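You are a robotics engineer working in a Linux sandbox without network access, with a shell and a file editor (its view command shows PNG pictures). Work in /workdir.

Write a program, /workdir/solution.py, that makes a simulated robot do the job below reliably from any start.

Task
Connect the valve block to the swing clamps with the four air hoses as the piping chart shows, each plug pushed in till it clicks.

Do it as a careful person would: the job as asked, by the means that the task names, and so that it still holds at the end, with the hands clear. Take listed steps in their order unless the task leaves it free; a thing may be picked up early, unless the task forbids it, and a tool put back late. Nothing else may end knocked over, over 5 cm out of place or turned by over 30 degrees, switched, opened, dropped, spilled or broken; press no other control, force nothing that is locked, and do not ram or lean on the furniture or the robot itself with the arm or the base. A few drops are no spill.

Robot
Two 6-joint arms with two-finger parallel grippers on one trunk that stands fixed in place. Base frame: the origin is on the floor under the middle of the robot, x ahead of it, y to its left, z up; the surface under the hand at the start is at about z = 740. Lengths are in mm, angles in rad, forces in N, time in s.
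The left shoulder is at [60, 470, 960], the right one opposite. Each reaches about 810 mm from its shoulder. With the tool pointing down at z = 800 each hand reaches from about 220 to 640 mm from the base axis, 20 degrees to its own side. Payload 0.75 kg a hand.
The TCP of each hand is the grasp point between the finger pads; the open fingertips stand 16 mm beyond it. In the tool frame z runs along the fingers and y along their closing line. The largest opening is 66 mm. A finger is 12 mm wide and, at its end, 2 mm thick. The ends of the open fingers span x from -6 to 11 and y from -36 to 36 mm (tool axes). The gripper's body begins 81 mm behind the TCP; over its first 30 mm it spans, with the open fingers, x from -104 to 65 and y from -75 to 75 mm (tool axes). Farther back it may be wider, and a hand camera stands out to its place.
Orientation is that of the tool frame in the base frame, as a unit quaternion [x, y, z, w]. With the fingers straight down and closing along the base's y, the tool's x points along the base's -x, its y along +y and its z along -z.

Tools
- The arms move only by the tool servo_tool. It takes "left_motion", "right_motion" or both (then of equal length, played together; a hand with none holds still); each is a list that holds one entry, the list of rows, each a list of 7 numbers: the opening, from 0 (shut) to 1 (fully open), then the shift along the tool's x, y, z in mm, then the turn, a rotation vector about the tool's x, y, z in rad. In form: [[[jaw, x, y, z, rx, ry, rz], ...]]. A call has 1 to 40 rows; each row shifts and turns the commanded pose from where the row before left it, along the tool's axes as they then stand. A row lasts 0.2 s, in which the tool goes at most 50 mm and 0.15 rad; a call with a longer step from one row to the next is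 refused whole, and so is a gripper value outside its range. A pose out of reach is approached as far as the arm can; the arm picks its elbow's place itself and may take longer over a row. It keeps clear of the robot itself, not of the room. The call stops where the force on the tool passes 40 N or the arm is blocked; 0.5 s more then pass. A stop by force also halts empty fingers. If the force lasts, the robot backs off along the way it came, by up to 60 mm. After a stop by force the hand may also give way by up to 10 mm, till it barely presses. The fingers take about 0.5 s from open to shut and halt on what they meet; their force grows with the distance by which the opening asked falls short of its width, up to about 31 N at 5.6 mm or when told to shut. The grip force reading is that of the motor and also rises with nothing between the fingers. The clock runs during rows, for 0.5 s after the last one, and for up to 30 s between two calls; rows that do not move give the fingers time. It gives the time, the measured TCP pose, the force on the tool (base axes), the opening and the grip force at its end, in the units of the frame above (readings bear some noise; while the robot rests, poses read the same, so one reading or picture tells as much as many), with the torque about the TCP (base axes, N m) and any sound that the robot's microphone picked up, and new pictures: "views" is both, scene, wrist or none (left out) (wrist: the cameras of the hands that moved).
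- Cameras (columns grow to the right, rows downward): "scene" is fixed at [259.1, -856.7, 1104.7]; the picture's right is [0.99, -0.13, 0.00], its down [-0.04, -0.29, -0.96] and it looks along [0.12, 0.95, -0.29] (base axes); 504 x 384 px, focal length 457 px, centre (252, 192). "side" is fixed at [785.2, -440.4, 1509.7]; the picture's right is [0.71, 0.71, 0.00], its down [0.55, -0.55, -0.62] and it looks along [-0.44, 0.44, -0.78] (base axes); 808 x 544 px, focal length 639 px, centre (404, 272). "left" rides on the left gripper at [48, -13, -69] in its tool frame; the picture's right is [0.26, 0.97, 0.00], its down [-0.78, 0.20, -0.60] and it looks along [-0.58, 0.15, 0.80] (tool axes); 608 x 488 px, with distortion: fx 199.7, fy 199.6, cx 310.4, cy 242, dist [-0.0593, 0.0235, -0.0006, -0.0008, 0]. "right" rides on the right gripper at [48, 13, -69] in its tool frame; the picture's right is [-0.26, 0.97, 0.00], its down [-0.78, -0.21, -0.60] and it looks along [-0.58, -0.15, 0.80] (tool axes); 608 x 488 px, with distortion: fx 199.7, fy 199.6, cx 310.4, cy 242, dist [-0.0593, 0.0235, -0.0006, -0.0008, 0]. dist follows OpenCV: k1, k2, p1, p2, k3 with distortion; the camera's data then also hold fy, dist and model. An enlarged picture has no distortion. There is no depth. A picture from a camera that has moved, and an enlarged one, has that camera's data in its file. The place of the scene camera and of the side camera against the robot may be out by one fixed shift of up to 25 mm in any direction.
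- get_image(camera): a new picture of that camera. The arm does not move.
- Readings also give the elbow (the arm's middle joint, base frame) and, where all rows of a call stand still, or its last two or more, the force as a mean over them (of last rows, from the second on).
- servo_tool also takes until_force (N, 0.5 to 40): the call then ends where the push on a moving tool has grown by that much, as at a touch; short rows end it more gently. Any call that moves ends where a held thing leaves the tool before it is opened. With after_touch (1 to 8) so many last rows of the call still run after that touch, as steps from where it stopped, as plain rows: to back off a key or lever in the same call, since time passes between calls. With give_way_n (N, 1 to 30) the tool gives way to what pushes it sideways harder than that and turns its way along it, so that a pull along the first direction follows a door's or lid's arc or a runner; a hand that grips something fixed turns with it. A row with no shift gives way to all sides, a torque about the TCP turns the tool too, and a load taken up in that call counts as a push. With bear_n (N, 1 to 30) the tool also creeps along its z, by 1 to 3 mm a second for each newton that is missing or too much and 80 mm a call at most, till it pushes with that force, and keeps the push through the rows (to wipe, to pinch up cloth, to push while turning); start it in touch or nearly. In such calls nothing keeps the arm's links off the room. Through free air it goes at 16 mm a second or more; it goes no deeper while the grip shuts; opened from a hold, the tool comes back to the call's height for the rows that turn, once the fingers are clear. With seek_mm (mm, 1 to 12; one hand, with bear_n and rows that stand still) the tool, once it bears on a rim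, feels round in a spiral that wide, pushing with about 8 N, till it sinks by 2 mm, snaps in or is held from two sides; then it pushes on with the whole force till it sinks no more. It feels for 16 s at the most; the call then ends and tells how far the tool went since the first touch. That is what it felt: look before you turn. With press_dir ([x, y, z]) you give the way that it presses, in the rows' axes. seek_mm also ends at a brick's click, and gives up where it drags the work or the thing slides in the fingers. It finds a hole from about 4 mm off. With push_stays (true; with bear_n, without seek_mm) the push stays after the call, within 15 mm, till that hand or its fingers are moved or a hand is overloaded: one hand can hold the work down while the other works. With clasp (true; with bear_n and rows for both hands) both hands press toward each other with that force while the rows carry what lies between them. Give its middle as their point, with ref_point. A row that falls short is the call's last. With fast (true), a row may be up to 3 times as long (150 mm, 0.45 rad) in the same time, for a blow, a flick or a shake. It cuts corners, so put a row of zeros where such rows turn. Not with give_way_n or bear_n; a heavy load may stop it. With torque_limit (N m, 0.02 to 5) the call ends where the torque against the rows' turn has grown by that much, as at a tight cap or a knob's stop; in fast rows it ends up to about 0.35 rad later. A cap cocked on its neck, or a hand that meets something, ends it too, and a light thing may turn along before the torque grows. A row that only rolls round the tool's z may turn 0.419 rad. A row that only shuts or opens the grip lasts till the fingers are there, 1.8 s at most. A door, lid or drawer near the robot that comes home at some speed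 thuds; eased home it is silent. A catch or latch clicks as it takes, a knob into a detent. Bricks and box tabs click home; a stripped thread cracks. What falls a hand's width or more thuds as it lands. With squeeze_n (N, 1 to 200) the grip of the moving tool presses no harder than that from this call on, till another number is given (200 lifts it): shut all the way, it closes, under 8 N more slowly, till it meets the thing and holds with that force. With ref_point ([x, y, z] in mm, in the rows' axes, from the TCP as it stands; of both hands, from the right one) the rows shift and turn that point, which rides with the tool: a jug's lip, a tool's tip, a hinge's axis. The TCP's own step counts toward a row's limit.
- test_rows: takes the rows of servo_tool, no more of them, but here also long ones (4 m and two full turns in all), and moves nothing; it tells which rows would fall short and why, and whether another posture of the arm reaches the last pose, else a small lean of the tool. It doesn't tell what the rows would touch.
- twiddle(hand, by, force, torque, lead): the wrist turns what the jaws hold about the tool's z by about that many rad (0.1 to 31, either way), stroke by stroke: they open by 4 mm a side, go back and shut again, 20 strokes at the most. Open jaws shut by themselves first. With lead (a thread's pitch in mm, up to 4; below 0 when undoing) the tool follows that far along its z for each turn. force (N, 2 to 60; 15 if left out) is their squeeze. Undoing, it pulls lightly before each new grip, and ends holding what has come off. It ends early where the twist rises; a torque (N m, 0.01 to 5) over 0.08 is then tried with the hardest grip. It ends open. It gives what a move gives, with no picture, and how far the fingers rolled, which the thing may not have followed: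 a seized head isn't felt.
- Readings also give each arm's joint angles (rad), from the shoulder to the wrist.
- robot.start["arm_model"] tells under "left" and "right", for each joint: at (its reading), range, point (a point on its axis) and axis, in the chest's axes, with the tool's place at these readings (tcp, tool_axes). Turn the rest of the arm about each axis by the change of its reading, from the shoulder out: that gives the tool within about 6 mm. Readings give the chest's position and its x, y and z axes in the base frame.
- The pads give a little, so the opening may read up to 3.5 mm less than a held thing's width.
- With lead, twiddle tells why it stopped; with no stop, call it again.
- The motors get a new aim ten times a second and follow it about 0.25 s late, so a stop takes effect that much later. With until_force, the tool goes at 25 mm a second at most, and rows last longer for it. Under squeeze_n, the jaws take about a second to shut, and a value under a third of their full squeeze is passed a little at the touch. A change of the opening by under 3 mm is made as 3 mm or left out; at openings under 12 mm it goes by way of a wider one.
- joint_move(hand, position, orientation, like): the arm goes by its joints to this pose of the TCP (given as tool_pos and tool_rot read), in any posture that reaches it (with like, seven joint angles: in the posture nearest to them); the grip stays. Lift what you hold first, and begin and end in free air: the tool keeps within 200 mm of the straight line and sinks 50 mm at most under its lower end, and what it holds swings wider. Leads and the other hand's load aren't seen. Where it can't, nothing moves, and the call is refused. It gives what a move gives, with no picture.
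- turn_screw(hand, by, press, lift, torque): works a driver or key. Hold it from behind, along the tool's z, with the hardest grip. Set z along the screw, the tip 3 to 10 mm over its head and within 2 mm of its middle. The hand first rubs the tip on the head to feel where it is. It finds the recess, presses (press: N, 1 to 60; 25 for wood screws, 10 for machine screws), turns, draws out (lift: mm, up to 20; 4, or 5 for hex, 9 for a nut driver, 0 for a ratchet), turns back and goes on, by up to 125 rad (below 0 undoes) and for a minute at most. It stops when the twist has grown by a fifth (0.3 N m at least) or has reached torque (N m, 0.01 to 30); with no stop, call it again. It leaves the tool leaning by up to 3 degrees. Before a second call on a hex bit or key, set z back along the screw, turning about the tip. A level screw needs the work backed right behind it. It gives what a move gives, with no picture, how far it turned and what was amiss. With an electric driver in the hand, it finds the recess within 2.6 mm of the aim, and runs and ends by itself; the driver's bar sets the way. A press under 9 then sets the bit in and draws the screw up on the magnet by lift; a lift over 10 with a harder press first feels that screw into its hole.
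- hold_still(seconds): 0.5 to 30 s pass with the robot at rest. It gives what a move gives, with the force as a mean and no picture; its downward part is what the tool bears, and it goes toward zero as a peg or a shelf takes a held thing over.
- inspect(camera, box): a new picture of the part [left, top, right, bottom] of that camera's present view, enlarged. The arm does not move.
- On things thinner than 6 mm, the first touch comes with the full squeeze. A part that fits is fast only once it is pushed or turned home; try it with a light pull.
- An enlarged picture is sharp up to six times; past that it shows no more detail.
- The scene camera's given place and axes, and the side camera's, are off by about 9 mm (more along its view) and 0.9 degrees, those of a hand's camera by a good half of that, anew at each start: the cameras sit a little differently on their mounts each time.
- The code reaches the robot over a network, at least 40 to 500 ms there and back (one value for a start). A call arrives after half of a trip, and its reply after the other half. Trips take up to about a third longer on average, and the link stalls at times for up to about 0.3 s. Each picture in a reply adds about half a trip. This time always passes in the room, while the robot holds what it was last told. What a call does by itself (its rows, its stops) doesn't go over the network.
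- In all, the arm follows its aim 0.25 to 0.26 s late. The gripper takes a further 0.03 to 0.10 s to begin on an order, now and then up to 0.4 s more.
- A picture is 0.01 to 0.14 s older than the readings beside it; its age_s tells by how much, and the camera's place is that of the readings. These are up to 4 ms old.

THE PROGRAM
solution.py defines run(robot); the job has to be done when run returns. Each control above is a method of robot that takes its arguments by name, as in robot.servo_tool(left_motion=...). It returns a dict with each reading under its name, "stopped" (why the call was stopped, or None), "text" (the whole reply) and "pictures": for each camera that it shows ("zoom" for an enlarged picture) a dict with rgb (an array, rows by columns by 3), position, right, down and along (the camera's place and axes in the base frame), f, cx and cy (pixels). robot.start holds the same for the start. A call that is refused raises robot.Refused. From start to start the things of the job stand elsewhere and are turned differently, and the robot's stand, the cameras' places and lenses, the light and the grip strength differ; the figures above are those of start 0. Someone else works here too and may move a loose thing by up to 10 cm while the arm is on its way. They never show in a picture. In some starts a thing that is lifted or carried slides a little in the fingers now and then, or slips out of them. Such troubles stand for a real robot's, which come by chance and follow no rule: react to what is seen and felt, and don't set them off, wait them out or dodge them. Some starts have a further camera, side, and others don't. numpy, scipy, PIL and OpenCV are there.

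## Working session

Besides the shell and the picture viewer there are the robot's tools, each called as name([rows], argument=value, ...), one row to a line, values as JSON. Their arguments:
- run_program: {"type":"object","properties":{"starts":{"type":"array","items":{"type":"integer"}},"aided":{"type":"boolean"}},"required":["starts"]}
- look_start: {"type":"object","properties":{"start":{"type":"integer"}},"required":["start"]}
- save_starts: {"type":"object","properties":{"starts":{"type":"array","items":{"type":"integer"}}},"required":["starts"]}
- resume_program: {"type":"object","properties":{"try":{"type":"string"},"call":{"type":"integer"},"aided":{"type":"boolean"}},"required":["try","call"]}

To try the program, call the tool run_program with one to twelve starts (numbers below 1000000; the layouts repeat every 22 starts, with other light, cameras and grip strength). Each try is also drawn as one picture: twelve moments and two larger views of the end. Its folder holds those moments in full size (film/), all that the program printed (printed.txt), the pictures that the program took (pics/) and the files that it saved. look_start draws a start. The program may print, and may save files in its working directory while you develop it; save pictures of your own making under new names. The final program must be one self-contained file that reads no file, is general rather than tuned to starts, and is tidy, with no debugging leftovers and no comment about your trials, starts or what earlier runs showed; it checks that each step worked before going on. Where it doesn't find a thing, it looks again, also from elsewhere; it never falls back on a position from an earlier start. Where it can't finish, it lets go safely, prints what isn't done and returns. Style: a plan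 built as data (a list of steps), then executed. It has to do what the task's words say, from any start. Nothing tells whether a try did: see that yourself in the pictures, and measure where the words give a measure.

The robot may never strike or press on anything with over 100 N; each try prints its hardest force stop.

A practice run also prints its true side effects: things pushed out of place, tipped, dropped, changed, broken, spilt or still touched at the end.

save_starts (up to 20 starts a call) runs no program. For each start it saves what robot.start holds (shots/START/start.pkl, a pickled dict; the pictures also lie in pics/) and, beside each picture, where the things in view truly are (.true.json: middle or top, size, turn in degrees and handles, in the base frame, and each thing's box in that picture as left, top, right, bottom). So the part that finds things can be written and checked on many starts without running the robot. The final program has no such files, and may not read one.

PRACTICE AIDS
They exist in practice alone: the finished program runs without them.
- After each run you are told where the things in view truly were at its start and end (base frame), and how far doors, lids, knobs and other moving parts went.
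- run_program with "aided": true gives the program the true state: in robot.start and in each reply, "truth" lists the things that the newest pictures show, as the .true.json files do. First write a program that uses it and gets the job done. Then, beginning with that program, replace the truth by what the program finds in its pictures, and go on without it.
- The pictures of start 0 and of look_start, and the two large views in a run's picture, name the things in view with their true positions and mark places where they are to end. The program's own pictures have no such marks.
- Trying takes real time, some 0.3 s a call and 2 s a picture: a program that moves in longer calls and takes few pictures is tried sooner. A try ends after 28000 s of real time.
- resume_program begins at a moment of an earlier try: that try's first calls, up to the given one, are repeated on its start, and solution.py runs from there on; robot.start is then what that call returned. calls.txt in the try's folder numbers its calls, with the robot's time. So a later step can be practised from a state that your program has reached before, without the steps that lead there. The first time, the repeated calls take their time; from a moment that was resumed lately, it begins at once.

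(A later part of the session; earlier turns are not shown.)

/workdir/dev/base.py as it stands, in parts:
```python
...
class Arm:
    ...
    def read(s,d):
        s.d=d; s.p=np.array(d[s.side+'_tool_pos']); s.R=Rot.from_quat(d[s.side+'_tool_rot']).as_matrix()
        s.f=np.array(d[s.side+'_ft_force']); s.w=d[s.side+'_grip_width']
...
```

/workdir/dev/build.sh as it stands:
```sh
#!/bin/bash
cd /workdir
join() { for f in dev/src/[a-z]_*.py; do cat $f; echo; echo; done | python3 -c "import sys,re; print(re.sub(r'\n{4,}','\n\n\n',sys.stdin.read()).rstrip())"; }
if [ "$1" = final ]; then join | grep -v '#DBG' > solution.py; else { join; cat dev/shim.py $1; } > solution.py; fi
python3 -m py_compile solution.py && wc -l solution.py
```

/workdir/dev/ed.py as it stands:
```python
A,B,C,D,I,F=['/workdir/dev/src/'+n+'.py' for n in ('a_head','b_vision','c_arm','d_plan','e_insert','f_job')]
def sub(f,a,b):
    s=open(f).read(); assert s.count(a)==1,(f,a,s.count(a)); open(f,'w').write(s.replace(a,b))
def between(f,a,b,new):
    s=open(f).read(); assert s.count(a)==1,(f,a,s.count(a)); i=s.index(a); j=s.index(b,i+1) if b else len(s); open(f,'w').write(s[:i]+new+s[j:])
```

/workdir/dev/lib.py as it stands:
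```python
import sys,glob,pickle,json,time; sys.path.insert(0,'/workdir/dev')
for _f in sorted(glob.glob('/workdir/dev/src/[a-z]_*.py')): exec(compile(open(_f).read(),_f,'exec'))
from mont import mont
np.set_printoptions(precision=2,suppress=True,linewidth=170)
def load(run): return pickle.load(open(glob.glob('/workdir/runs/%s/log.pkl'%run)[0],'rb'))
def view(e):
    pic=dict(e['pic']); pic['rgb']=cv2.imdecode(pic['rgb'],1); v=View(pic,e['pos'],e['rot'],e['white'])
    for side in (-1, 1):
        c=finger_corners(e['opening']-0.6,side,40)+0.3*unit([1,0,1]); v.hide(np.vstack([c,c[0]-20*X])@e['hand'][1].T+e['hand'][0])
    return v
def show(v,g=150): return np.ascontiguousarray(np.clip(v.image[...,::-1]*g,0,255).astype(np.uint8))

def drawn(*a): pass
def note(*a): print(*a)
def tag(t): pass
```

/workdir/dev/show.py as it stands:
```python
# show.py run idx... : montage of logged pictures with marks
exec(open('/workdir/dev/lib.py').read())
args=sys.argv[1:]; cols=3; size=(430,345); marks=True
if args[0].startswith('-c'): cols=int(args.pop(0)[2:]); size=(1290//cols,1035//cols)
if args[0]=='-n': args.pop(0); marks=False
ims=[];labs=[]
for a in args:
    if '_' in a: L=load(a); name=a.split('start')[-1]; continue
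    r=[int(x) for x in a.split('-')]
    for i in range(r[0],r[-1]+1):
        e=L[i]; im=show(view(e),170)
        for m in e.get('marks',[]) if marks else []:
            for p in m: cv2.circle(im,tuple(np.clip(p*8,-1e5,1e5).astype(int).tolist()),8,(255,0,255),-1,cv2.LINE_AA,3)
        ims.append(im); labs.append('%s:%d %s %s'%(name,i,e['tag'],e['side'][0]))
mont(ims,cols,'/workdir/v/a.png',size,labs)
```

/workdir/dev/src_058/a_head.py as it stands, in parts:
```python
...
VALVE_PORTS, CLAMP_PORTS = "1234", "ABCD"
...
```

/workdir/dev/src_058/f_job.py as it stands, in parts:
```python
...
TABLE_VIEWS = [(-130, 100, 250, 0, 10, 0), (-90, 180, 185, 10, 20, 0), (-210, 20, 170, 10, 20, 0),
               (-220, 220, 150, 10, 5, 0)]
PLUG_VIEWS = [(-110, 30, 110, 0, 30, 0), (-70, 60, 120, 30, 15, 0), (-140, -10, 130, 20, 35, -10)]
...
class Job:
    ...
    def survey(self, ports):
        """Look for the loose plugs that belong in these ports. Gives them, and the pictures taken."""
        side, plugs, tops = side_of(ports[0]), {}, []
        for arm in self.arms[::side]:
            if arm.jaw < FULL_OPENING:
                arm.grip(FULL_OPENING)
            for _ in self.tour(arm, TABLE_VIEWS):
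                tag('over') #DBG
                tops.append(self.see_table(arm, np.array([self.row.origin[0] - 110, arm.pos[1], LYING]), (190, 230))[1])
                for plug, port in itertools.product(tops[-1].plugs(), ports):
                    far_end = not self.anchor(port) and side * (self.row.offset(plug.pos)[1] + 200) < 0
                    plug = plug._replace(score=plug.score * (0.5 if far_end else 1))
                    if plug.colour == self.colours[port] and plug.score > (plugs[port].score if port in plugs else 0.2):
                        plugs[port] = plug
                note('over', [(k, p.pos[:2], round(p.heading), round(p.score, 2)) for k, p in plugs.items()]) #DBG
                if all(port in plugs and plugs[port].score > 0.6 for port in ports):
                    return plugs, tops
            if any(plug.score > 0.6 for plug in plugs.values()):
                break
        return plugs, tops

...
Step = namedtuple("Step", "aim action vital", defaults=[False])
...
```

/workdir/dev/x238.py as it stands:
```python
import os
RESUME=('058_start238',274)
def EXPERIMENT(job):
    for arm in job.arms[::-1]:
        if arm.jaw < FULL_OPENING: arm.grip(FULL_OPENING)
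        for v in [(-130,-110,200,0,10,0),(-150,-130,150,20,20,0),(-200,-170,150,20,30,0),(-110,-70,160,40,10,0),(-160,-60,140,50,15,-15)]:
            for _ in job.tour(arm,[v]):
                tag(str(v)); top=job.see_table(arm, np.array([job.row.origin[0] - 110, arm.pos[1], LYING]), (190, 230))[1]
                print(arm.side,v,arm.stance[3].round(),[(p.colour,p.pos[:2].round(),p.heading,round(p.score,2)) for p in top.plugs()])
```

```bash
cd /workdir; cat > /tmp/fix3.py <<'EOF'
exec(open('dev/ed.py').read())
sub(F,'''               (-220, 220, 150, 10, 5, 0)]''','''               (-220, 220, 150, 10, 5, 0), (-130, -110, 200, 0, 10, 0), (-200, -170, 150, 20, 30, 0)]''')
sub(F,'''(0.5 if far_end else 1)''','''(0.3 if far_end else 1)''')
EOF
python3 /tmp/fix3.py; printf "RESUME=('058_start238',274)\n" > dev/x238.py; dev/build.sh dev/x238.py
```

```text
1540 solution.py
```

resume_program(try="058_start238", call=274)

```text
start 238: the program ran to its end; ended at 940 s after 537 calls; force stops 0; side effects: none; picture: runs/060_start238/film.png
truly, at the start (base frame, mm): red air hose middle [447.0, -80.0, 746.0]; red hose plug middle [524.0, 153.0, 747.0], turned 165.0 degrees; red hose plug middle [392.0, -318.0, 747.0], turned -7.0 degrees; blue air hose middle [306.0, -112.0, 743.0]; blue hose plug middle [353.0, 128.0, 747.0], turned 13.0 degrees; blue hose plug middle [263.0, -354.0, 747.0], turned 38.0 degrees; yellow air hose middle [425.0, -101.0, 743.0]; yellow hose plug middle [431.0, 144.0, 747.0], turned 30.0 degrees; yellow hose plug middle [439.0, -345.0, 747.0], turned 152.0 degrees; green air hose middle [341.0, -277.0, 743.0]; green hose plug middle [338.0, -31.0, 747.0], turned 153.0 degrees; green hose plug middle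 [346.0, -522.0, 747.0], turned 155.0 degrees; piping chart middle [762.0, -102.0, 873.0], turned -99.0 degrees
truly, at the end (base frame, mm): red air hose middle [384.0, -143.0, 764.0]; red hose plug middle [485.0, -15.0, 785.0], turned 90.0 degrees; red hose plug middle [485.0, -290.0, 785.0], turned 89.0 degrees; blue air hose middle [390.0, -125.0, 774.0]; blue hose plug middle [485.0, -55.0, 785.0], turned -92.0 degrees; blue hose plug middle [485.0, -250.0, 785.0], turned 90.0 degrees; yellow air hose middle [387.0, -234.0, 764.0]; yellow hose plug middle [485.0, -95.0, 785.0], turned -91.0 degrees; yellow hose plug middle [485.0, -400.0, 785.0], turned -91.0 degrees; green air hose middle [367.0, -240.0, 762.0]; green hose plug middle [485.0, -135.0, 785.0], turned -68.0 degrees; green hose plug middle [485.0, -360.0, 785.0], turned -89.0 degrees
make good a valve port: the yellow plug is no longer where it was
make good a valve port: the yellow plug is no longer where it was
make good a valve port: the fingers did not close on the hose alone
make good a valve port: the plug has slipped out of the fingers
All four hoses are connected.
```

```bash
cd /workdir; python3 dev/sum.py 060 | cut -c1-220; printf "RESUME=('058_start238',489)\n" > dev/x238.py; dev/build.sh dev/x238.py
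```

```text
## 060_start238
   secure A c280 p0 *r 6.8 h-84 p20 r-14 w12.6/4.4 | 2 blue c326 p12 *r 5.4 h-188 p0 r0 w12.6/-1.2 !None pop r 1.4 h-176 p25 r0 w14.1/0.4 in8.5 F20,0,-1,0,0 pull0.2 ok
   A blue c393 p28 r 0.2 h-104 p30 r0 w14.3/2.7 in7.5 F20,0,-1,0,0 pull0.2 ok
   B red c438 p38 r 1.5 h-84 p30 r0 w14.3/1.9 in4.7 F20,0,4,0,0 pull0.2 ok
   D yellow c481 p48 r 4.1 h-60 p25 r10 w14.0/3.6 in7.6 F20,0,-1,0,0 pull0.4 ok
   C green c524 p58 r 8.6 h-44 p25 r-20 w12.6/6.5 in6.6 | started C c560 p66 PRESS r 0.6 h-0 p25.0 r-10.0 w9.7 F22,0,4,0,0 pull0.3 ok
   plugged {'A': [0.5], 'B': [0.5], 'C': [0.5], 'D': [0.5]}
   plugged {'1': [0.5], '2': [0.0], '3': [inf], '4': [0.25]}
    -> c593 p72 3
   3 yellow c616 p79 r 0.3 h24 p30 r0 -> c626 p82 valve port the yellow plug is no longer where it was
   3 yellow c654 p89 r 0.4 h24 p30 r0 -> c660 p90 valve port the yellow plug is no longer where it was
   3 yellow c688 p97 *r 22.9 h-138 p0 r0 w14.3/4. -> c704 p100 valve port the fingers did not close on the hose alone
   3 yellow c732 p107 r 0.7 h28 p25 r0 w14.8/3.1 in1.6 in5.9 !stopped in row 3 (right hand): the held thing left the to F20,0,-1,0,0 -> c773 p116 valve port the plug has slipped out of the fingers
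   started 3 c776 p116 PRESS r 0.1 h-0 p30.0 r0.0 w9.7 F22,0,4,0,0 pull0.1 ok
   plugged {'A': [0.5], 'B': [0.5], 'C': [0.25], 'D': [0.25]}
   plugged {'1': [0.25], '2': [-0.25], '3': [-0.25], '4': [0.25]}
1540 solution.py
```

resume_program(try="058_start238", call=489)

```text
start 238: the program ran to its end; ended at 1199 s after 561 calls; force stops 0; side effects: none; picture: runs/061_start238/film.png
truly, at the start (base frame, mm): red air hose middle [447.0, -80.0, 746.0]; red hose plug middle [524.0, 153.0, 747.0], turned 165.0 degrees; red hose plug middle [392.0, -318.0, 747.0], turned -7.0 degrees; blue air hose middle [306.0, -112.0, 743.0]; blue hose plug middle [353.0, 128.0, 747.0], turned 13.0 degrees; blue hose plug middle [263.0, -354.0, 747.0], turned 38.0 degrees; yellow air hose middle [425.0, -101.0, 743.0]; yellow hose plug middle [431.0, 144.0, 747.0], turned 30.0 degrees; yellow hose plug middle [439.0, -345.0, 747.0], turned 152.0 degrees; green air hose middle [341.0, -277.0, 743.0]; green hose plug middle [338.0, -31.0, 747.0], turned 153.0 degrees; green hose plug middle [346.0, -522.0, 747.0], turned 155.0 degrees; piping chart middle [762.0, -102.0, 873.0], turned -99.0 degrees
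truly, at the end (base frame, mm): red air hose middle [382.0, -144.0, 759.0]; red hose plug middle [485.0, -15.0, 785.0], turned 90.0 degrees; red hose plug middle [485.0, -290.0, 785.0], turned 92.0 degrees; blue air hose middle [402.0, -161.0, 784.0]; blue hose plug middle [485.0, -250.0, 785.0], turned -92.0 degrees; blue hose plug middle [485.0, -55.0, 785.0], turned -89.0 degrees; yellow air hose middle [392.0, -240.0, 770.0]; yellow hose plug middle [485.0, -95.0, 785.0], turned -84.0 degrees; yellow hose plug middle [485.0, -400.0, 785.0], turned -90.0 degrees; green air hose middle [367.0, -262.0, 766.0]; green hose plug middle [485.0, -135.0, 785.0], turned -55.0 degrees; green hose plug middle [485.0, -360.0, 785.0], turned -89.0 degrees
connect a clamp port: the right arm did not get through: stopped in row 13 (right hand): the arm was blocked; the commanded pose is now the measured one
connect a clamp port: the fingers did not close on the plug alone
connect a clamp port: the blue plug stays out of reach
connect a clamp port: the blue plug stays out of reach
All four hoses are connected.
```

```bash
cd /workdir; python3 dev/sum.py 061 | cut -c1-220
```

```text
## 061_start238
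   A blue c522 p10 *r 10.0 h-184 p0 r0 w12.5/-2.7 !blocked -> c537 p14 port the right arm did not get through: stopped in row 13 (right hand): the arm was blocked; the commanded pose is now the measured one
   A blue c560 p20 *l 20.6 h280 p40 r0 !stopped in row 3 (left hand): the held thing left the too w3.4/15.5 -> c581 p24 port the fingers did not close on the plug alone
   A blue c612 p32 *r 5.0 h-84 p20 r0 w4.1/4.3 *r 7.1 h-72 p20 r0 w3.8/4.3 *l 12.9 h280 p40 r0 w14.4/3.6 -> c746 p65 port the blue plug stays out of reach
   A blue c773 p72 *r 8.2 h-252 p20 r0 w14.4/0.4 *r 13.7 h-228 p20 r0 w14.3/1.2 *r 10.9 h-228 p20 r0 w14.3/1.6 -> c883 p103 port the blue plug stays out of reach
   A blue c903 p109 *r 8.7 h-212 p20 r0 w14.3/2. r 0.2 h-200 p30 r0 w14.3/1.1 in7.2 F20,0,-1,0,0 pull0.1 ok
   plugged {'A': [0.25], 'B': [1.25], 'C': [0.5], 'D': [1.75]}
   plugged {'A': [0.25, 1.5], 'B': [1.25, 1.75], 'C': [0.5, 1.0], 'D': [1.75, 3.0]}
   plugged {'A': [0.25, 1.5, 0.75], 'B': [1.25, 1.75, 1.0], 'C': [0.5, 1.0, 0.75], 'D': [1.75, 3.0, 1.75]}
    -> c986 p131 D
   plugged {'1': [0.25], '2': [-0.25], '3': [2.25], '4': [0.0]}
    -> c991 p132 3
   plugged {'3': [-0.5]}
   plugged {'D': [0.0]}
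   plugged {'A': [0.5], 'B': [1.25], 'C': [0.5], 'D': [0.0]}
   plugged {'1': [0.25], '2': [-0.25], '3': [-0.5], '4': [-0.5]}
```

```bash
cd /workdir; cat > /tmp/fix4.py <<'EOF'
exec(open('dev/ed.py').read())
between(F,'''    review = [Step("check the clamps"''','''    for step in plan:''','''    check_valve = Step("check the valve block", partial(job.check, VALVE_PORTS))
    check_clamps = Step("check the clamps", partial(job.check, CLAMP_PORTS))
    mend_valve = [Step("make good a valve port", valve)] * 2
    mend_clamps = [Step("make good a clamp port", clamp)] * 2
    plan = [Step("measure the cameras", job.measure_cameras, vital=True),
            Step("find the ports", job.find_ports, vital=True),
            Step("read the chart", job.study_chart, vital=True),
            Step("secure the hoses' far ends", partial(job.secure, CLAMP_PORTS)),
            *[Step("connect a valve port", valve)] * len(VALVE_PORTS),
            check_valve, *mend_valve,
            *[Step("connect a clamp port", clamp)] * len(CLAMP_PORTS),
            check_clamps, check_valve,
            *[*mend_valve, *mend_clamps, check_clamps, check_valve] * 3]
''')
EOF
python3 /tmp/fix4.py; tail -28 dev/src/f_job.py; dev/build.sh; cp -r dev/src dev/src_062
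```

```text
            note('SETBACK', step.aim, setback) #DBG
            job.recover()
    return False


def run(robot):
    """Build the plan, carry it out, and say what is left undone."""
    job = Job(robot)
    valve, clamp = (partial(job.connect_one, ports) for ports in (VALVE_PORTS, CLAMP_PORTS))
    check_valve = Step("check the valve block", partial(job.check, VALVE_PORTS))
    check_clamps = Step("check the clamps", partial(job.check, CLAMP_PORTS))
    mend_valve = [Step("make good a valve port", valve)] * 2
    mend_clamps = [Step("make good a clamp port", clamp)] * 2
    plan = [Step("measure the cameras", job.measure_cameras, vital=True),
            Step("find the ports", job.find_ports, vital=True),
            Step("read the chart", job.study_chart, vital=True),
            Step("secure the hoses' far ends", partial(job.secure, CLAMP_PORTS)),
            *[Step("connect a valve port", valve)] * len(VALVE_PORTS),
            check_valve, *mend_valve,
            *[Step("connect a clamp port", clamp)] * len(CLAMP_PORTS),
            check_clamps, check_valve,
            *[*mend_valve, *mend_clamps, check_clamps, check_valve] * 3]
    for step in plan:
        if not carry_out(step, job) and step.vital:
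            break
    carry_out(Step("stand clear", job.stand_clear), job)
    missing = [port for port in PORTS if job.row is None or port not in job.row.plugged]
    print("Not connected: port " + ", ".join(missing) if missing else "All four hoses are connected.")
1542 solution.py
```

run_program(starts=[260,282,304,326,256,278,258,262])

```text
start 260: the program ran to its end; ended at 1261 s after 809 calls; force stops 0; side effects: none; picture: runs/062_start260/film.png
truly, at the start (base frame, mm): red air hose middle [447.0, -80.0, 746.0]; red hose plug middle [524.0, 153.0, 747.0], turned 165.0 degrees; red hose plug middle [392.0, -318.0, 747.0], turned -7.0 degrees; blue air hose middle [306.0, -112.0, 743.0]; blue hose plug middle [353.0, 128.0, 747.0], turned 13.0 degrees; blue hose plug middle [263.0, -354.0, 747.0], turned 38.0 degrees; yellow air hose middle [425.0, -101.0, 743.0]; yellow hose plug middle [431.0, 144.0, 747.0], turned 30.0 degrees; yellow hose plug middle [439.0, -345.0, 747.0], turned 152.0 degrees; green air hose middle [341.0, -277.0, 743.0]; green hose plug middle [338.0, -31.0, 747.0], turned 153.0 degrees; green hose plug middle [346.0, -522.0, 747.0], turned 155.0 degrees; piping chart middle [762.0, -102.0, 873.0], turned -99.0 degrees
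truly, at the end (base frame, mm): red air hose middle [403.0, -142.0, 766.0]; red hose plug middle [485.0, -15.0, 785.0], turned 90.0 degrees; red hose plug middle [485.0, -290.0, 785.0], turned 89.0 degrees; blue air hose middle [434.0, -97.0, 773.0]; blue hose plug middle [485.0, -55.0, 785.0], turned -106.0 degrees; blue hose plug middle [485.0, -250.0, 785.0], turned -90.0 degrees; yellow air hose middle [396.0, -227.0, 767.0]; yellow hose plug middle [485.0, -95.0, 785.0], turned -47.0 degrees; yellow hose plug middle [485.0, -400.0, 785.0], turned -91.0 degrees; green air hose middle [367.0, -240.0, 764.0]; green hose plug middle [485.0, -135.0, 785.0], turned -81.0 degrees; green hose plug middle [485.0, -360.0, 785.0], turned -86.0 degrees
connect a valve port: the blue hose is no longer where it was
connect a valve port: the blue hose is no longer where it was
connect a valve port: the blue hose is no longer where it was
connect a valve port: the blue hose is no longer where it was
make good a valve port: the blue hose is no longer where it was
make good a valve port: the blue hose is no longer where it was
make good a valve port: the blue hose is no longer where it was
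make good a valve port: the blue hose is no longer where it was
make good a valve port: the blue hose is no longer where it was
make good a valve port: the blue hose is no longer where it was
connect a clamp port: the right arm did not get through: stopped in row 12 (right hand): the held thing left the tool; the commanded pose is now the measured one
connect a clamp port: the plug has slipped out of the fingers
make good a valve port: the fingers did not close on the hose alone
All four hoses are connected.

start 282: the program ran to its end; ended at 794 s after 578 calls; force stops 0; side effects: none; picture: runs/062_start282/film.png
truly, at the start (base frame, mm): red air hose middle [447.0, -80.0, 746.0]; red hose plug middle [524.0, 153.0, 747.0], turned 165.0 degrees; red hose plug middle [392.0, -318.0, 747.0], turned -7.0 degrees; blue air hose middle [306.0, -112.0, 743.0]; blue hose plug middle [353.0, 128.0, 747.0], turned 13.0 degrees; blue hose plug middle [263.0, -354.0, 747.0], turned 38.0 degrees; yellow air hose middle [425.0, -101.0, 743.0]; yellow hose plug middle [431.0, 144.0, 747.0], turned 30.0 degrees; yellow hose plug middle [439.0, -345.0, 747.0], turned 152.0 degrees; green air hose middle [341.0, -277.0, 743.0]; green hose plug middle [338.0, -31.0, 747.0], turned 153.0 degrees; green hose plug middle [346.0, -522.0, 747.0], turned 155.0 degrees
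truly, at the end (base frame, mm): red air hose middle [387.0, -150.0, 762.0]; red hose plug middle [485.0, -15.0, 785.0], turned 90.0 degrees; red hose plug middle [485.0, -290.0, 785.0], turned 86.0 degrees; blue air hose middle [381.0, -132.0, 766.0]; blue hose plug middle [485.0, -55.0, 785.0], turned -136.0 degrees; blue hose plug middle [485.0, -250.0, 785.0], turned 91.0 degrees; yellow air hose middle [388.0, -230.0, 764.0]; yellow hose plug middle [485.0, -95.0, 785.0], turned -60.0 degrees; yellow hose plug middle [485.0, -400.0, 785.0], turned -91.0 degrees; green air hose middle [367.0, -241.0, 763.0]; green hose plug middle [485.0, -135.0, 785.0], turned -91.0 degrees; green hose plug middle [485.0, -360.0, 785.0], turned -86.0 degrees
connect a valve port: the blue hose is no longer where it was
All four hoses are connected.

start 304: the program ran to its end; ended at 1224 s after 906 calls; force stops 0; side effects: none; picture: runs/062_start304/film.png
truly, at the start (base frame, mm): red air hose middle [447.0, -80.0, 746.0]; red hose plug middle [524.0, 153.0, 747.0], turned 165.0 degrees; red hose plug middle [392.0, -318.0, 747.0], turned -7.0 degrees; blue air hose middle [306.0, -112.0, 743.0]; blue hose plug middle [353.0, 128.0, 747.0], turned 13.0 degrees; blue hose plug middle [263.0, -354.0, 747.0], turned 38.0 degrees; yellow air hose middle [425.0, -101.0, 743.0]; yellow hose plug middle [431.0, 144.0, 747.0], turned 30.0 degrees; yellow hose plug middle [439.0, -345.0, 747.0], turned 152.0 degrees; green air hose middle [341.0, -277.0, 743.0]; green hose plug middle [338.0, -31.0, 747.0], turned 153.0 degrees; green hose plug middle [346.0, -522.0, 747.0], turned 155.0 degrees
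truly, at the end (base frame, mm): red air hose middle [376.0, -152.0, 762.0]; red hose plug middle [485.0, -15.0, 785.0], turned 90.0 degrees; red hose plug middle [485.0, -290.0, 785.0], turned 90.0 degrees; blue air hose middle [362.0, -156.0, 764.0]; blue hose plug middle [485.0, -55.0, 785.0], turned -90.0 degrees; blue hose plug middle [485.0, -250.0, 785.0], turned -93.0 degrees; yellow air hose middle [389.0, -198.0, 754.0]; yellow hose plug middle [485.0, -95.0, 785.0], turned 153.0 degrees; yellow hose plug middle [499.0, -217.0, 748.0], turned -18.0 degrees; green air hose middle [366.0, -240.0, 766.0]; green hose plug middle [485.0, -135.0, 785.0], turned -90.0 degrees; green hose plug middle [485.0, -360.0, 785.0], turned -90.0 degrees
connect a clamp port: the yellow hose is no longer where it was
connect a clamp port: the yellow hose is no longer where it was
connect a clamp port: the yellow hose is no longer where it was
make good a clamp port: the yellow hose is no longer where it was
make good a clamp port: the yellow hose is no longer where it was
make good a clamp port: the yellow hose is no longer where it was
make good a clamp port: the yellow hose is no longer where it was
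make good a clamp port: the yellow hose is no longer where it was
make good a clamp port: the yellow hose is no longer where it was
make good a clamp port: the yellow hose is no longer where it was
make good a clamp port: the yellow hose is no longer where it was
make good a clamp port: the yellow hose is no longer where it was
Not connected: port D

start 326: the program ran to its end; ended at 1690 s after 1266 calls; force stops 4, the hardest at 40 N; side effects: none; picture: runs/062_start326/film.png
truly, at the start (base frame, mm): red air hose middle [447.0, -80.0, 746.0]; red hose plug middle [524.0, 153.0, 747.0], turned 165.0 degrees; red hose plug middle [392.0, -318.0, 747.0], turned -7.0 degrees; blue air hose middle [306.0, -112.0, 743.0]; blue hose plug middle [353.0, 128.0, 747.0], turned 13.0 degrees; blue hose plug middle [263.0, -354.0, 747.0], turned 38.0 degrees; yellow air hose middle [425.0, -101.0, 743.0]; yellow hose plug middle [431.0, 144.0, 747.0], turned 30.0 degrees; yellow hose plug middle [439.0, -345.0, 747.0], turned 152.0 degrees; green air hose middle [341.0, -277.0, 743.0]; green hose plug middle [338.0, -31.0, 747.0], turned 153.0 degrees; green hose plug middle [346.0, -522.0, 747.0], turned 155.0 degrees
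truly, at the end (base frame, mm): red air hose middle [377.0, -151.0, 760.0]; red hose plug middle [485.0, -15.0, 785.0], turned 90.0 degrees; red hose plug middle [485.0, -290.0, 784.0], turned 92.0 degrees; blue air hose middle [300.0, -147.0, 734.0]; blue hose plug middle [485.0, -55.0, 785.0], turned -88.0 degrees; blue hose plug middle [192.0, -185.0, 567.0], turned -174.0 degrees; yellow air hose middle [381.0, -242.0, 765.0]; yellow hose plug middle [485.0, -95.0, 785.0], turned -176.0 degrees; yellow hose plug middle [485.0, -400.0, 785.0], turned 88.0 degrees; green air hose middle [368.0, -251.0, 764.0]; green hose plug middle [485.0, -135.0, 785.0], turned -93.0 degrees; green hose plug middle [485.0, -360.0, 785.0], turned -89.0 degrees
connect a valve port: the right arm did not get through: stopped in row 5 (right hand): the held thing left the tool; the commanded pose is now the measured one
connect a valve port: the fingers did not close on the hose alone
connect a valve port: the right arm did not get through: stopped in row 4 (right hand): the force on the tool passed its limit at 40 N (the readings are from after the stop); the commanded pose is now the measured one
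make good a valve port: the plug has slipped out of the fingers
connect a clamp port: the fingers did not close on the hose alone
connect a clamp port: the fingers did not close on the hose alone
connect a clamp port: the fingers did not close on the hose alone
make good a clamp port: the fingers did not close on the hose alone
make good a clamp port: the fingers did not close on the hose alone
make good a clamp port: the fingers did not close on the hose alone
make good a clamp port: the fingers did not close on the hose alone
make good a clamp port: the fingers did not close on the hose alone
make good a clamp port: the fingers did not close on the hose alone
make good a clamp port: the fingers did not close on the hose alone
make good a clamp port: the fingers did not close on the hose alone
make good a clamp port: the fingers did not close on the hose alone
Not connected: port A

start 256: the program ran to its end; ended at 1000 s after 622 calls; force stops 0; side effects: none; picture: runs/062_start256/film.png
truly, at the start (base frame, mm): red air hose middle [471.0, -86.0, 743.0]; red hose plug middle [441.0, 158.0, 747.0], turned 61.0 degrees; red hose plug middle [501.0, -330.0, 747.0], turned 41.0 degrees; blue air hose middle [326.0, -210.0, 743.0]; blue hose plug middle [314.0, 34.0, 747.0], turned 27.0 degrees; blue hose plug middle [342.0, -456.0, 747.0], turned 52.0 degrees; yellow air hose middle [459.0, -163.0, 743.0]; yellow hose plug middle [427.0, 80.0, 747.0], turned 56.0 degrees; yellow hose plug middle [495.0, -406.0, 747.0], turned 142.0 degrees; green air hose middle [437.0, -258.0, 743.0]; green hose plug middle [387.0, -17.0, 747.0], turned 164.0 degrees; green hose plug middle [488.0, -498.0, 747.0], turned 166.0 degrees
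truly, at the end (base frame, mm): red air hose middle [426.0, -158.0, 761.0]; red hose plug middle [535.0, -15.0, 785.0], turned 84.0 degrees; red hose plug middle [535.0, -290.0, 785.0], turned 82.0 degrees; blue air hose middle [413.0, -157.0, 762.0]; blue hose plug middle [535.0, -55.0, 785.0], turned 80.0 degrees; blue hose plug middle [535.0, -250.0, 785.0], turned -89.0 degrees; yellow air hose middle [430.0, -245.0, 769.0]; yellow hose plug middle [535.0, -95.0, 785.0], turned 86.0 degrees; yellow hose plug middle [535.0, -400.0, 785.0], turned 81.0 degrees; green air hose middle [417.0, -241.0, 764.0]; green hose plug middle [535.0, -135.0, 785.0], turned 80.0 degrees; green hose plug middle [535.0, -360.0, 785.0], turned 92.0 degrees
connect a clamp port: the yellow hose is no longer where it was
connect a clamp port: the yellow hose is no longer where it was
All four hoses are connected.

start 278: the program ran to its end; ended at 967 s after 777 calls; force stops 0; side effects: none; picture: runs/062_start278/film.png
truly, at the start (base frame, mm): red air hose middle [471.0, -86.0, 743.0]; red hose plug middle [441.0, 158.0, 747.0], turned 61.0 degrees; red hose plug middle [501.0, -330.0, 747.0], turned 41.0 degrees; blue air hose middle [326.0, -210.0, 743.0]; blue hose plug middle [314.0, 34.0, 747.0], turned 27.0 degrees; blue hose plug middle [342.0, -456.0, 747.0], turned 52.0 degrees; yellow air hose middle [459.0, -163.0, 743.0]; yellow hose plug middle [427.0, 80.0, 747.0], turned 56.0 degrees; yellow hose plug middle [495.0, -406.0, 747.0], turned 142.0 degrees; green air hose middle [437.0, -258.0, 743.0]; green hose plug middle [387.0, -17.0, 747.0], turned 164.0 degrees; green hose plug middle [488.0, -498.0, 747.0], turned 166.0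 degrees; piping chart middle [763.0, -277.0, 873.0], turned -88.0 degrees
truly, at the end (base frame, mm): red air hose middle [426.0, -159.0, 761.0]; red hose plug middle [535.0, -15.0, 785.0], turned 89.0 degrees; red hose plug middle [535.0, -290.0, 785.0], turned 86.0 degrees; blue air hose middle [420.0, -184.0, 765.0]; blue hose plug middle [535.0, -55.0, 785.0], turned -89.0 degrees; blue hose plug middle [535.0, -250.0, 785.0], turned -89.0 degrees; yellow air hose middle [432.0, -238.0, 772.0]; yellow hose plug middle [535.0, -95.0, 785.0], turned 89.0 degrees; yellow hose plug middle [535.0, -400.0, 785.0], turned 82.0 degrees; green air hose middle [432.0, -224.0, 767.0]; green hose plug middle [535.0, -135.0, 785.0], turned 116.0 degrees; green hose plug middle [535.0, -360.0, 785.0], turned -90.0 degrees
connect a valve port: the right arm did not get through: stopped in row 7 (right hand): the held thing left the tool; the commanded pose is now the measured one
connect a valve port: the green plug stays out of reach
connect a valve port: the green plug stays out of reach
connect a clamp port: the right arm did not get through: stopped in row 7 (right hand): the held thing left the tool; the commanded pose is now the measured one
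All four hoses are connected.

start 258: the program ran to its end; ended at 718 s after 540 calls; force stops 0; side effects: none; picture: runs/062_start258/film.png
truly, at the start (base frame, mm): red air hose middle [431.0, -127.0, 745.0]; red hose plug middle [382.0, 113.0, 747.0], turned 143.0 degrees; red hose plug middle [470.0, -370.0, 747.0], turned 72.0 degrees; blue air hose middle [278.0, -200.0, 743.0]; blue hose plug middle [297.0, 44.0, 747.0], turned 20.0 degrees; blue hose plug middle [263.0, -446.0, 747.0], turned 45.0 degrees; yellow air hose middle [473.0, -168.0, 745.0]; yellow hose plug middle [510.0, 76.0, 747.0], turned 16.0 degrees; yellow hose plug middle [413.0, -403.0, 747.0], turned -152.0 degrees; green air hose middle [413.0, -237.0, 743.0]; green hose plug middle [466.0, 2.0, 747.0], turned 168.0 degrees; green hose plug middle [377.0, -480.0, 747.0], turned 173.0 degrees
truly, at the end (base frame, mm): red air hose middle [378.0, -168.0, 762.0]; red hose plug middle [485.0, -15.0, 785.0], turned -89.0 degrees; red hose plug middle [485.0, -290.0, 785.0], turned 91.0 degrees; blue air hose middle [362.0, -158.0, 767.0]; blue hose plug middle [485.0, -55.0, 785.0], turned 108.0 degrees; blue hose plug middle [485.0, -250.0, 785.0], turned -89.0 degrees; yellow air hose middle [382.0, -242.0, 767.0]; yellow hose plug middle [485.0, -95.0, 785.0], turned 82.0 degrees; yellow hose plug middle [485.0, -400.0, 785.0], turned 83.0 degrees; green air hose middle [373.0, -230.0, 766.0]; green hose plug middle [485.0, -135.0, 785.0], turned 91.0 degrees; green hose plug middle [485.0, -360.0, 785.0], turned 87.0 degrees
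All four hoses are connected.

start 262: the program ran to its end; ended at 631 s after 523 calls; force stops 0; side effects: none; picture: runs/062_start262/film.png
truly, at the start (base frame, mm): red air hose middle [308.0, 22.0, 743.0]; red hose plug middle [302.0, 264.0, 747.0], turned -30.0 degrees; red hose plug middle [307.0, -221.0, 747.0], turned 7.0 degrees; blue air hose middle [223.0, 16.0, 743.0]; blue hose plug middle [212.0, 261.0, 747.0], turned 27.0 degrees; blue hose plug middle [238.0, -230.0, 747.0], turned 52.0 degrees; yellow air hose middle [376.0, 11.0, 743.0]; yellow hose plug middle [343.0, 255.0, 747.0], turned 56.0 degrees; yellow hose plug middle [413.0, -231.0, 747.0], turned 145.0 degrees; green air hose middle [355.0, -79.0, 744.0]; green hose plug middle [282.0, 155.0, 747.0], turned -139.0 degrees; green hose plug middle [393.0, -318.0, 747.0], turned 36.0 degrees; piping chart middle [719.0, 57.0, 873.0], turned -78.0 degrees
truly, at the end (base frame, mm): red air hose middle [322.0, -4.0, 768.0]; red hose plug middle [435.0, 135.0, 785.0], turned -125.0 degrees; red hose plug middle [435.0, -140.0, 785.0], turned 80.0 degrees; blue air hose middle [317.0, -15.0, 764.0]; blue hose plug middle [435.0, 95.0, 785.0], turned -81.0 degrees; blue hose plug middle [435.0, -100.0, 785.0], turned -90.0 degrees; yellow air hose middle [330.0, -95.0, 766.0]; yellow hose plug middle [435.0, 55.0, 785.0], turned 27.0 degrees; yellow hose plug middle [435.0, -250.0, 785.0], turned 75.0 degrees; green air hose middle [325.0, -99.0, 774.0]; green hose plug middle [435.0, 15.0, 785.0], turned 82.0 degrees; green hose plug middle [435.0, -210.0, 785.0], turned -89.0 degrees; ramp shoe middle [380.0, -660.0, 759.0], turned 90.0 degrees;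 flat shoe middle [480.0, -660.0, 759.0], turned -86.0 degrees
connect a valve port: the left arm did not get through: stopped in row 7 (left hand): the held thing left the tool; the commanded pose is now the measured one
All four hoses are connected.
```

```bash
cd /workdir; cp dev/sol_055.py solution.py; for s in 260 282 304 326 256 278; do python3 dev/sum.py 062_start$s | grep -v -E "plugged|^    ->" | sed 's/; the commanded.*//; s/F2[0-9,.-]* pull[0-9.-]* //; s/ port the / /' | cut -c1-170 | awk '{k=$1 $2 $NF $(NF-1); if (c[k]++<3) print}'; done
```

```text
## 062_start260
   secure A c62 p15 *r 4.1 h-102 p20 r0 w3.8/4.8 | 4 green c85 p20 *l 6.0 h264 p20 r0 w14.3/1.9 r 0.0 h36 p30 r0 w14.7/0.9 in5.4 ok
   3 yellow c155 p36 l 8.5 h84 p30 r-10 w14.0/3. in8.7 ok
   2 blue c201 p47 *r 5.9 h6 p20 r0 -> c209 p48 blue hose is no longer where it was
   1 red c219 p50 l 7.7 h76 p20 r-10 w14.0/3.8 in5.1 ok
   2 blue c265 p61 *r 5.4 h0 p20 r0 -> c272 p62 blue hose is no longer where it was
   2 blue c282 p64 *r 8.4 h0 p20 r0 -> c289 p65 blue hose is no longer where it was
   A blue c417 p88 r 6.2 h-104 p30 r-20 w12.6/5.4 !stopped in row 12 (right hand): the held thing left the t -> c434 p92 right arm did not get through: stopped in row 12 
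   A blue c441 p93 r 1.2 h-68 p25 r0 w14.3/4.5 in5.3 !stopped in row 3 (right hand): the held thing left the to F20,0,4,0,0 -> c477 p101 plug has slipped out of the finge
   started A c480 p101 PRESS r 0.6 h-1 p30.0 r-20.0 w9.4 ok
   B red c507 p106 r 1.5 h-100 p30 r0 w14.3/0.6 in5.3 ok
   D yellow c549 p116 r 2.8 h-68 p30 r0 w14.3/1.4 in4.6 ok
   C green c591 p126 r 3.2 h-84 p25 r-10 w13.6/2.2 in7.7 ok
   2 blue c664 p145 *r 32.4 h-114 p0 r0 w0.0/8.1 -> c680 p148 valve fingers did not close on the hose alone
   2 blue c711 p156 *r 31.8 h-126 p0 r0 w3.5/8.4 r 1.9 h-116 p25 r0 w14.3/0.4 in5.3 ok
## 062_start282
   secure A c65 p16 *r 3.4 h-104 p40 r0 w14.5/2.9 | 4 green c92 p22 *l 6.7 h268 p20 r0 w14.5/2. r 0.1 h40 p30 r0 w14.7/1.4 in4.7 ok
   3 yellow c164 p38 l 8.6 h84 p30 r-10 w14.1/5.8 in8.5 ok
   2 blue c213 p49 *r 6.9 h-6 p20 r0 -> c221 p50 blue hose is no longer where it was
   2 blue c231 p52 *r 5.9 h-180 p0 r0 w12.6/0.3 r 2.8 h-188 p20 r0 w14.3/-1.5 in5.5 ok
   1 red c302 p68 l 6.9 h72 p25 r-10 w14.1/3.3 in0.8 in5.7 ok
   A blue c358 p80 r 1.5 h-112 p35 r0 w14.3/1.6 in6.8 ok
   clear D for B c400 p90 *r 4.8 h-60 p20 r0 w14.3/0.9 | B red c423 p96 r 1.5 h-96 p30 r0 w14.3/1. in5.2 ok
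   C green c465 p106 r 8.3 h-48 p25 r-20 w12.6/5.9 in7.4 ok
   D yellow c510 p116 r 4.1 h-80 p20 r0 w14.3/1. in7.3 | started D c545 p124 PRESS r 4.0 h-1 p25.0 r-10.0 w9.4 F18,0,-1,0,0 pull0.1 ok
## 062_start304
   secure A c58 p15 *r 4.0 h-102 p20 r0 w3.6/5.2 | 4 green c81 p20 *l 6.8 h264 p20 r0 w14.5/2.4 r 0.1 h40 p30 r0 w12.6/5.8 in5.2 | started 4 c148 p34 PRESS r 0.0 h-1 p30.
   1 red c176 p39 l 6.5 h72 p25 r-10 w13.9/4.2 in0.7 in4.8 ok
   3 yellow c227 p50 l 9.0 h88 p30 r-10 w13.9/4.4 in0.2 in0.5 in7. ok
   2 blue c289 p62 l 6.0 h68 p30 r0 w14.3/1.3 in-0. in4.7 | started 2 c332 p71 PRESS r 0.0 h-1 p25.0 r0.0 w9.7 ok
   A blue c379 p80 *r 8.4 h-236 p20 r14 w13.9/1.5 r 1.3 h-76 p35 r0 w12.8/0.5 in7.6 ok
   B red c453 p99 r 1.5 h-52 p30 r0 w14.6/0.9 in5. | started B c491 p107 PRESS r 1.5 h-1 p30.0 r-10.0 w9.5 ok
   D yellow c530 p116 *r 29.4 h-180 p0 r0 -> c536 p117 yellow hose is no longer where it was
   D yellow c554 p122 *r 29.7 h-186 p0 r0 -> c560 p123 yellow hose is no longer where it was
   D yellow c578 p128 *r 29.6 h-180 p0 r0 -> c584 p129 yellow hose is no longer where it was
   C green c590 p130 r 5.0 h-60 p30 r-10 w12.6/2. in7.3 ok
## 062_start326
   secure A c58 p15 *r 3.9 h-100 p40 r0 w14.4/2.4 | 4 green c85 p21 *l 6.1 h264 p20 r0 w14.4/3. r 0.1 h44 p30 r0 w14.4/0.8 in5.1 ok
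   2 blue c155 p37 *r 32.0 h-61 p20 r14 !stopped in row 10 (right hand): the force on the tool pas w4.0/7.1 !stopped in row 5 (right hand): the held thing left the to -> 
   2 blue c181 p41 *r 29.5 h-55 p20 r14 !stopped in row 6 (right hand): the force on the tool pass !stopped in row 7 (right hand): the force on the tool pass w0.0/19.8 ->
   2 blue c206 p45 *r 29.4 h-55 p20 r14 !stopped in row 4 (right hand): the force on the tool pass -> c214 p46 right arm did not get through: stopped in row 4 (right hand
   1 red c221 p47 l 7.6 h80 p20 r-10 w12.4/3.3 in8.4 F18,0,-1,0,0 pull0.3 ok
   3 yellow c263 p57 *l 5.3 h272 p20 r0 w14.4/0.6 l 5.9 h84 p30 r0 w14.4/2.4 in8.2 ok
   2 blue c332 p74 *l 6.6 h260 p20 r0 w14.4/0.1 r 1.8 h48 p30 r-10 w12.4/5.8 in-1. in3.9 !stopped in row 4 (right hand): the held thing left the to F20,0,-1,0,0 -> c398 p
   started 2 c401 p89 PRESS r 0.1 h-1 p30.0 r0.0 w9.6 ok
   B red c447 p99 r 0.2 h-56 p30 r0 w14.4/1. in5.7 ok
   D yellow c505 p114 r 4.3 h-52 p30 r10 w14.0/6.3 in0.4 in4.9 ok
   C green c572 p130 r 8.3 h-40 p25 r-20 w12.8/5.7 in5.5 | started C c609 p138 PRESS r 0.6 h-1 p25.0 r-10.0 w9.6 ok
   A blue c659 p150 *r 6.3 h-180 p0 r0 w0.0/2.2 -> c674 p153 fingers did not close on the hose alone
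   A blue c703 p161 *r 6.4 h-186 p0 r0 w1.2/2. -> c718 p164 fingers did not close on the hose alone
   A blue c747 p172 *r 6.5 h-180 p0 r0 w0.0/2.3 -> c762 p175 fingers did not close on the hose alone
## 062_start256
   2 blue c73 p18 *l 4.0 h272 p20 r0 w14.3/0.4 r 0.1 h44 p30 r0 w14.3/1.2 in5.1 ok
   4 green c141 p34 *l 5.3 h276 p20 r0 w14.3/0.3 r 0.1 h48 p30 r0 w14.3/1.1 in5.6 ok
   3 yellow c210 p50 *l 3.6 h276 p20 r0 w14.3/0.5 *l 2.7 h72 p20 r0 w14.3/1.1 r 0.1 h44 p30 r0 w14.3/2.2 in5.4 ok
   1 red c302 p72 l 5.3 h96 p25 r-10 w14.1/4.1 in7.6 F18,0,-1,0,0 pull0.1 ok
   A blue c350 p83 r 1.7 h-64 p30 r-10 w14.1/3.9 in5.6 ok
   B red c393 p93 r 1.4 h-52 p35 r0 w14.3/2.2 in5.2 ok
   clear D for C c450 p108 *r 2.9 h-28 p20 r0 w14.3/0.6 | C green c479 p116 r 0.8 h-24 p30 r0 w14.3/1.1 in5.4 ok
   D yellow c521 p126 *r 18.0 h-42 p40 r0 -> c527 p127 yellow hose is no longer where it was
   D yellow c533 p128 *r 18.3 h-42 p40 r0 -> c539 p129 yellow hose is no longer where it was
   D yellow c545 p130 *r 17.7 h-287 p40 r-14 w2.0/12.2 r 3.4 h-92 p20 r0 w14.3/0.1 in5. ok
## 062_start278
   2 blue c63 p16 *l 4.8 h276 p20 r0 w14.2/0.7 r 0.7 h48 p30 r0 w14.2/0.9 !stopped in row 7 (right hand): the held thing left the to -> c105 p26 right arm did not get thr
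   3 yellow c116 p28 *l 3.7 h276 p20 r0 w14.2/0.7 *l 2.5 h56 p20 r0 w14.2/1.4 r 0.0 h32 p30 r0 w14.2/1.7 in5.4 ok
   2 blue c210 p51 l 9.4 h60 p25 r10 w13.9/1.5 in8.2 F18,0,-1,0,0 pull0.0 ok
   4 green c251 p61 *r 7.5 h-252 p20 r0 w14.2/1. *r 10.1 h-232 p20 r0 w14.2/0.9 *r 12.9 h-228 p20 r0 w14.2/0.5 -> c348 p85 green plug stays out of reach
   1 red c358 p87 l 5.1 h96 p25 r-10 w13.9/4.2 in5.1 ok
   4 green c424 p103 *r 7.2 h-220 p20 r0 w14.2/0.4 *r 4.9 h-224 p20 r0 w14.2/-1.2 *r 8.8 h-208 p20 r0 w14.2/-1.1 -> c498 p121 green plug stays out of reach
   4 green c503 p122 r 1.8 h-192 p25 r0 w14.2/-0.6 in5.5 ok
   A blue c553 p133 r 1.6 h-96 p35 r0 w14.2/1.8 !stopped in row 7 (right hand): the held thing left the to -> c568 p137 right arm did not get through: stopped in row 7 (r
   A blue c575 p138 r 0.7 h-108 p35 r0 w14.2/1.8 in5. ok
   B red c617 p148 r 1.5 h-60 p35 r0 w14.2/1.3 in5.1 ok
   clear D for C c659 p158 *r 2.9 h-212 p20 r0 w14.2/0. | C green c685 p164 r 0.7 h-56 p30 r0 w14.5/1. in5.2 ok
   D yellow c727 p174 r 3.5 h-64 p20 r0 w14.2/-0.3 in7.3 F18,0,-1,0,0 pull0.1 ok
```

```bash
cd /workdir; python3 dev/show.py -c4 -n 062_start260 47 48 62 062_start304 13 79 116 117 062_start326 37 38 147 152 062_start256 127
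```

```text
(no output)
```

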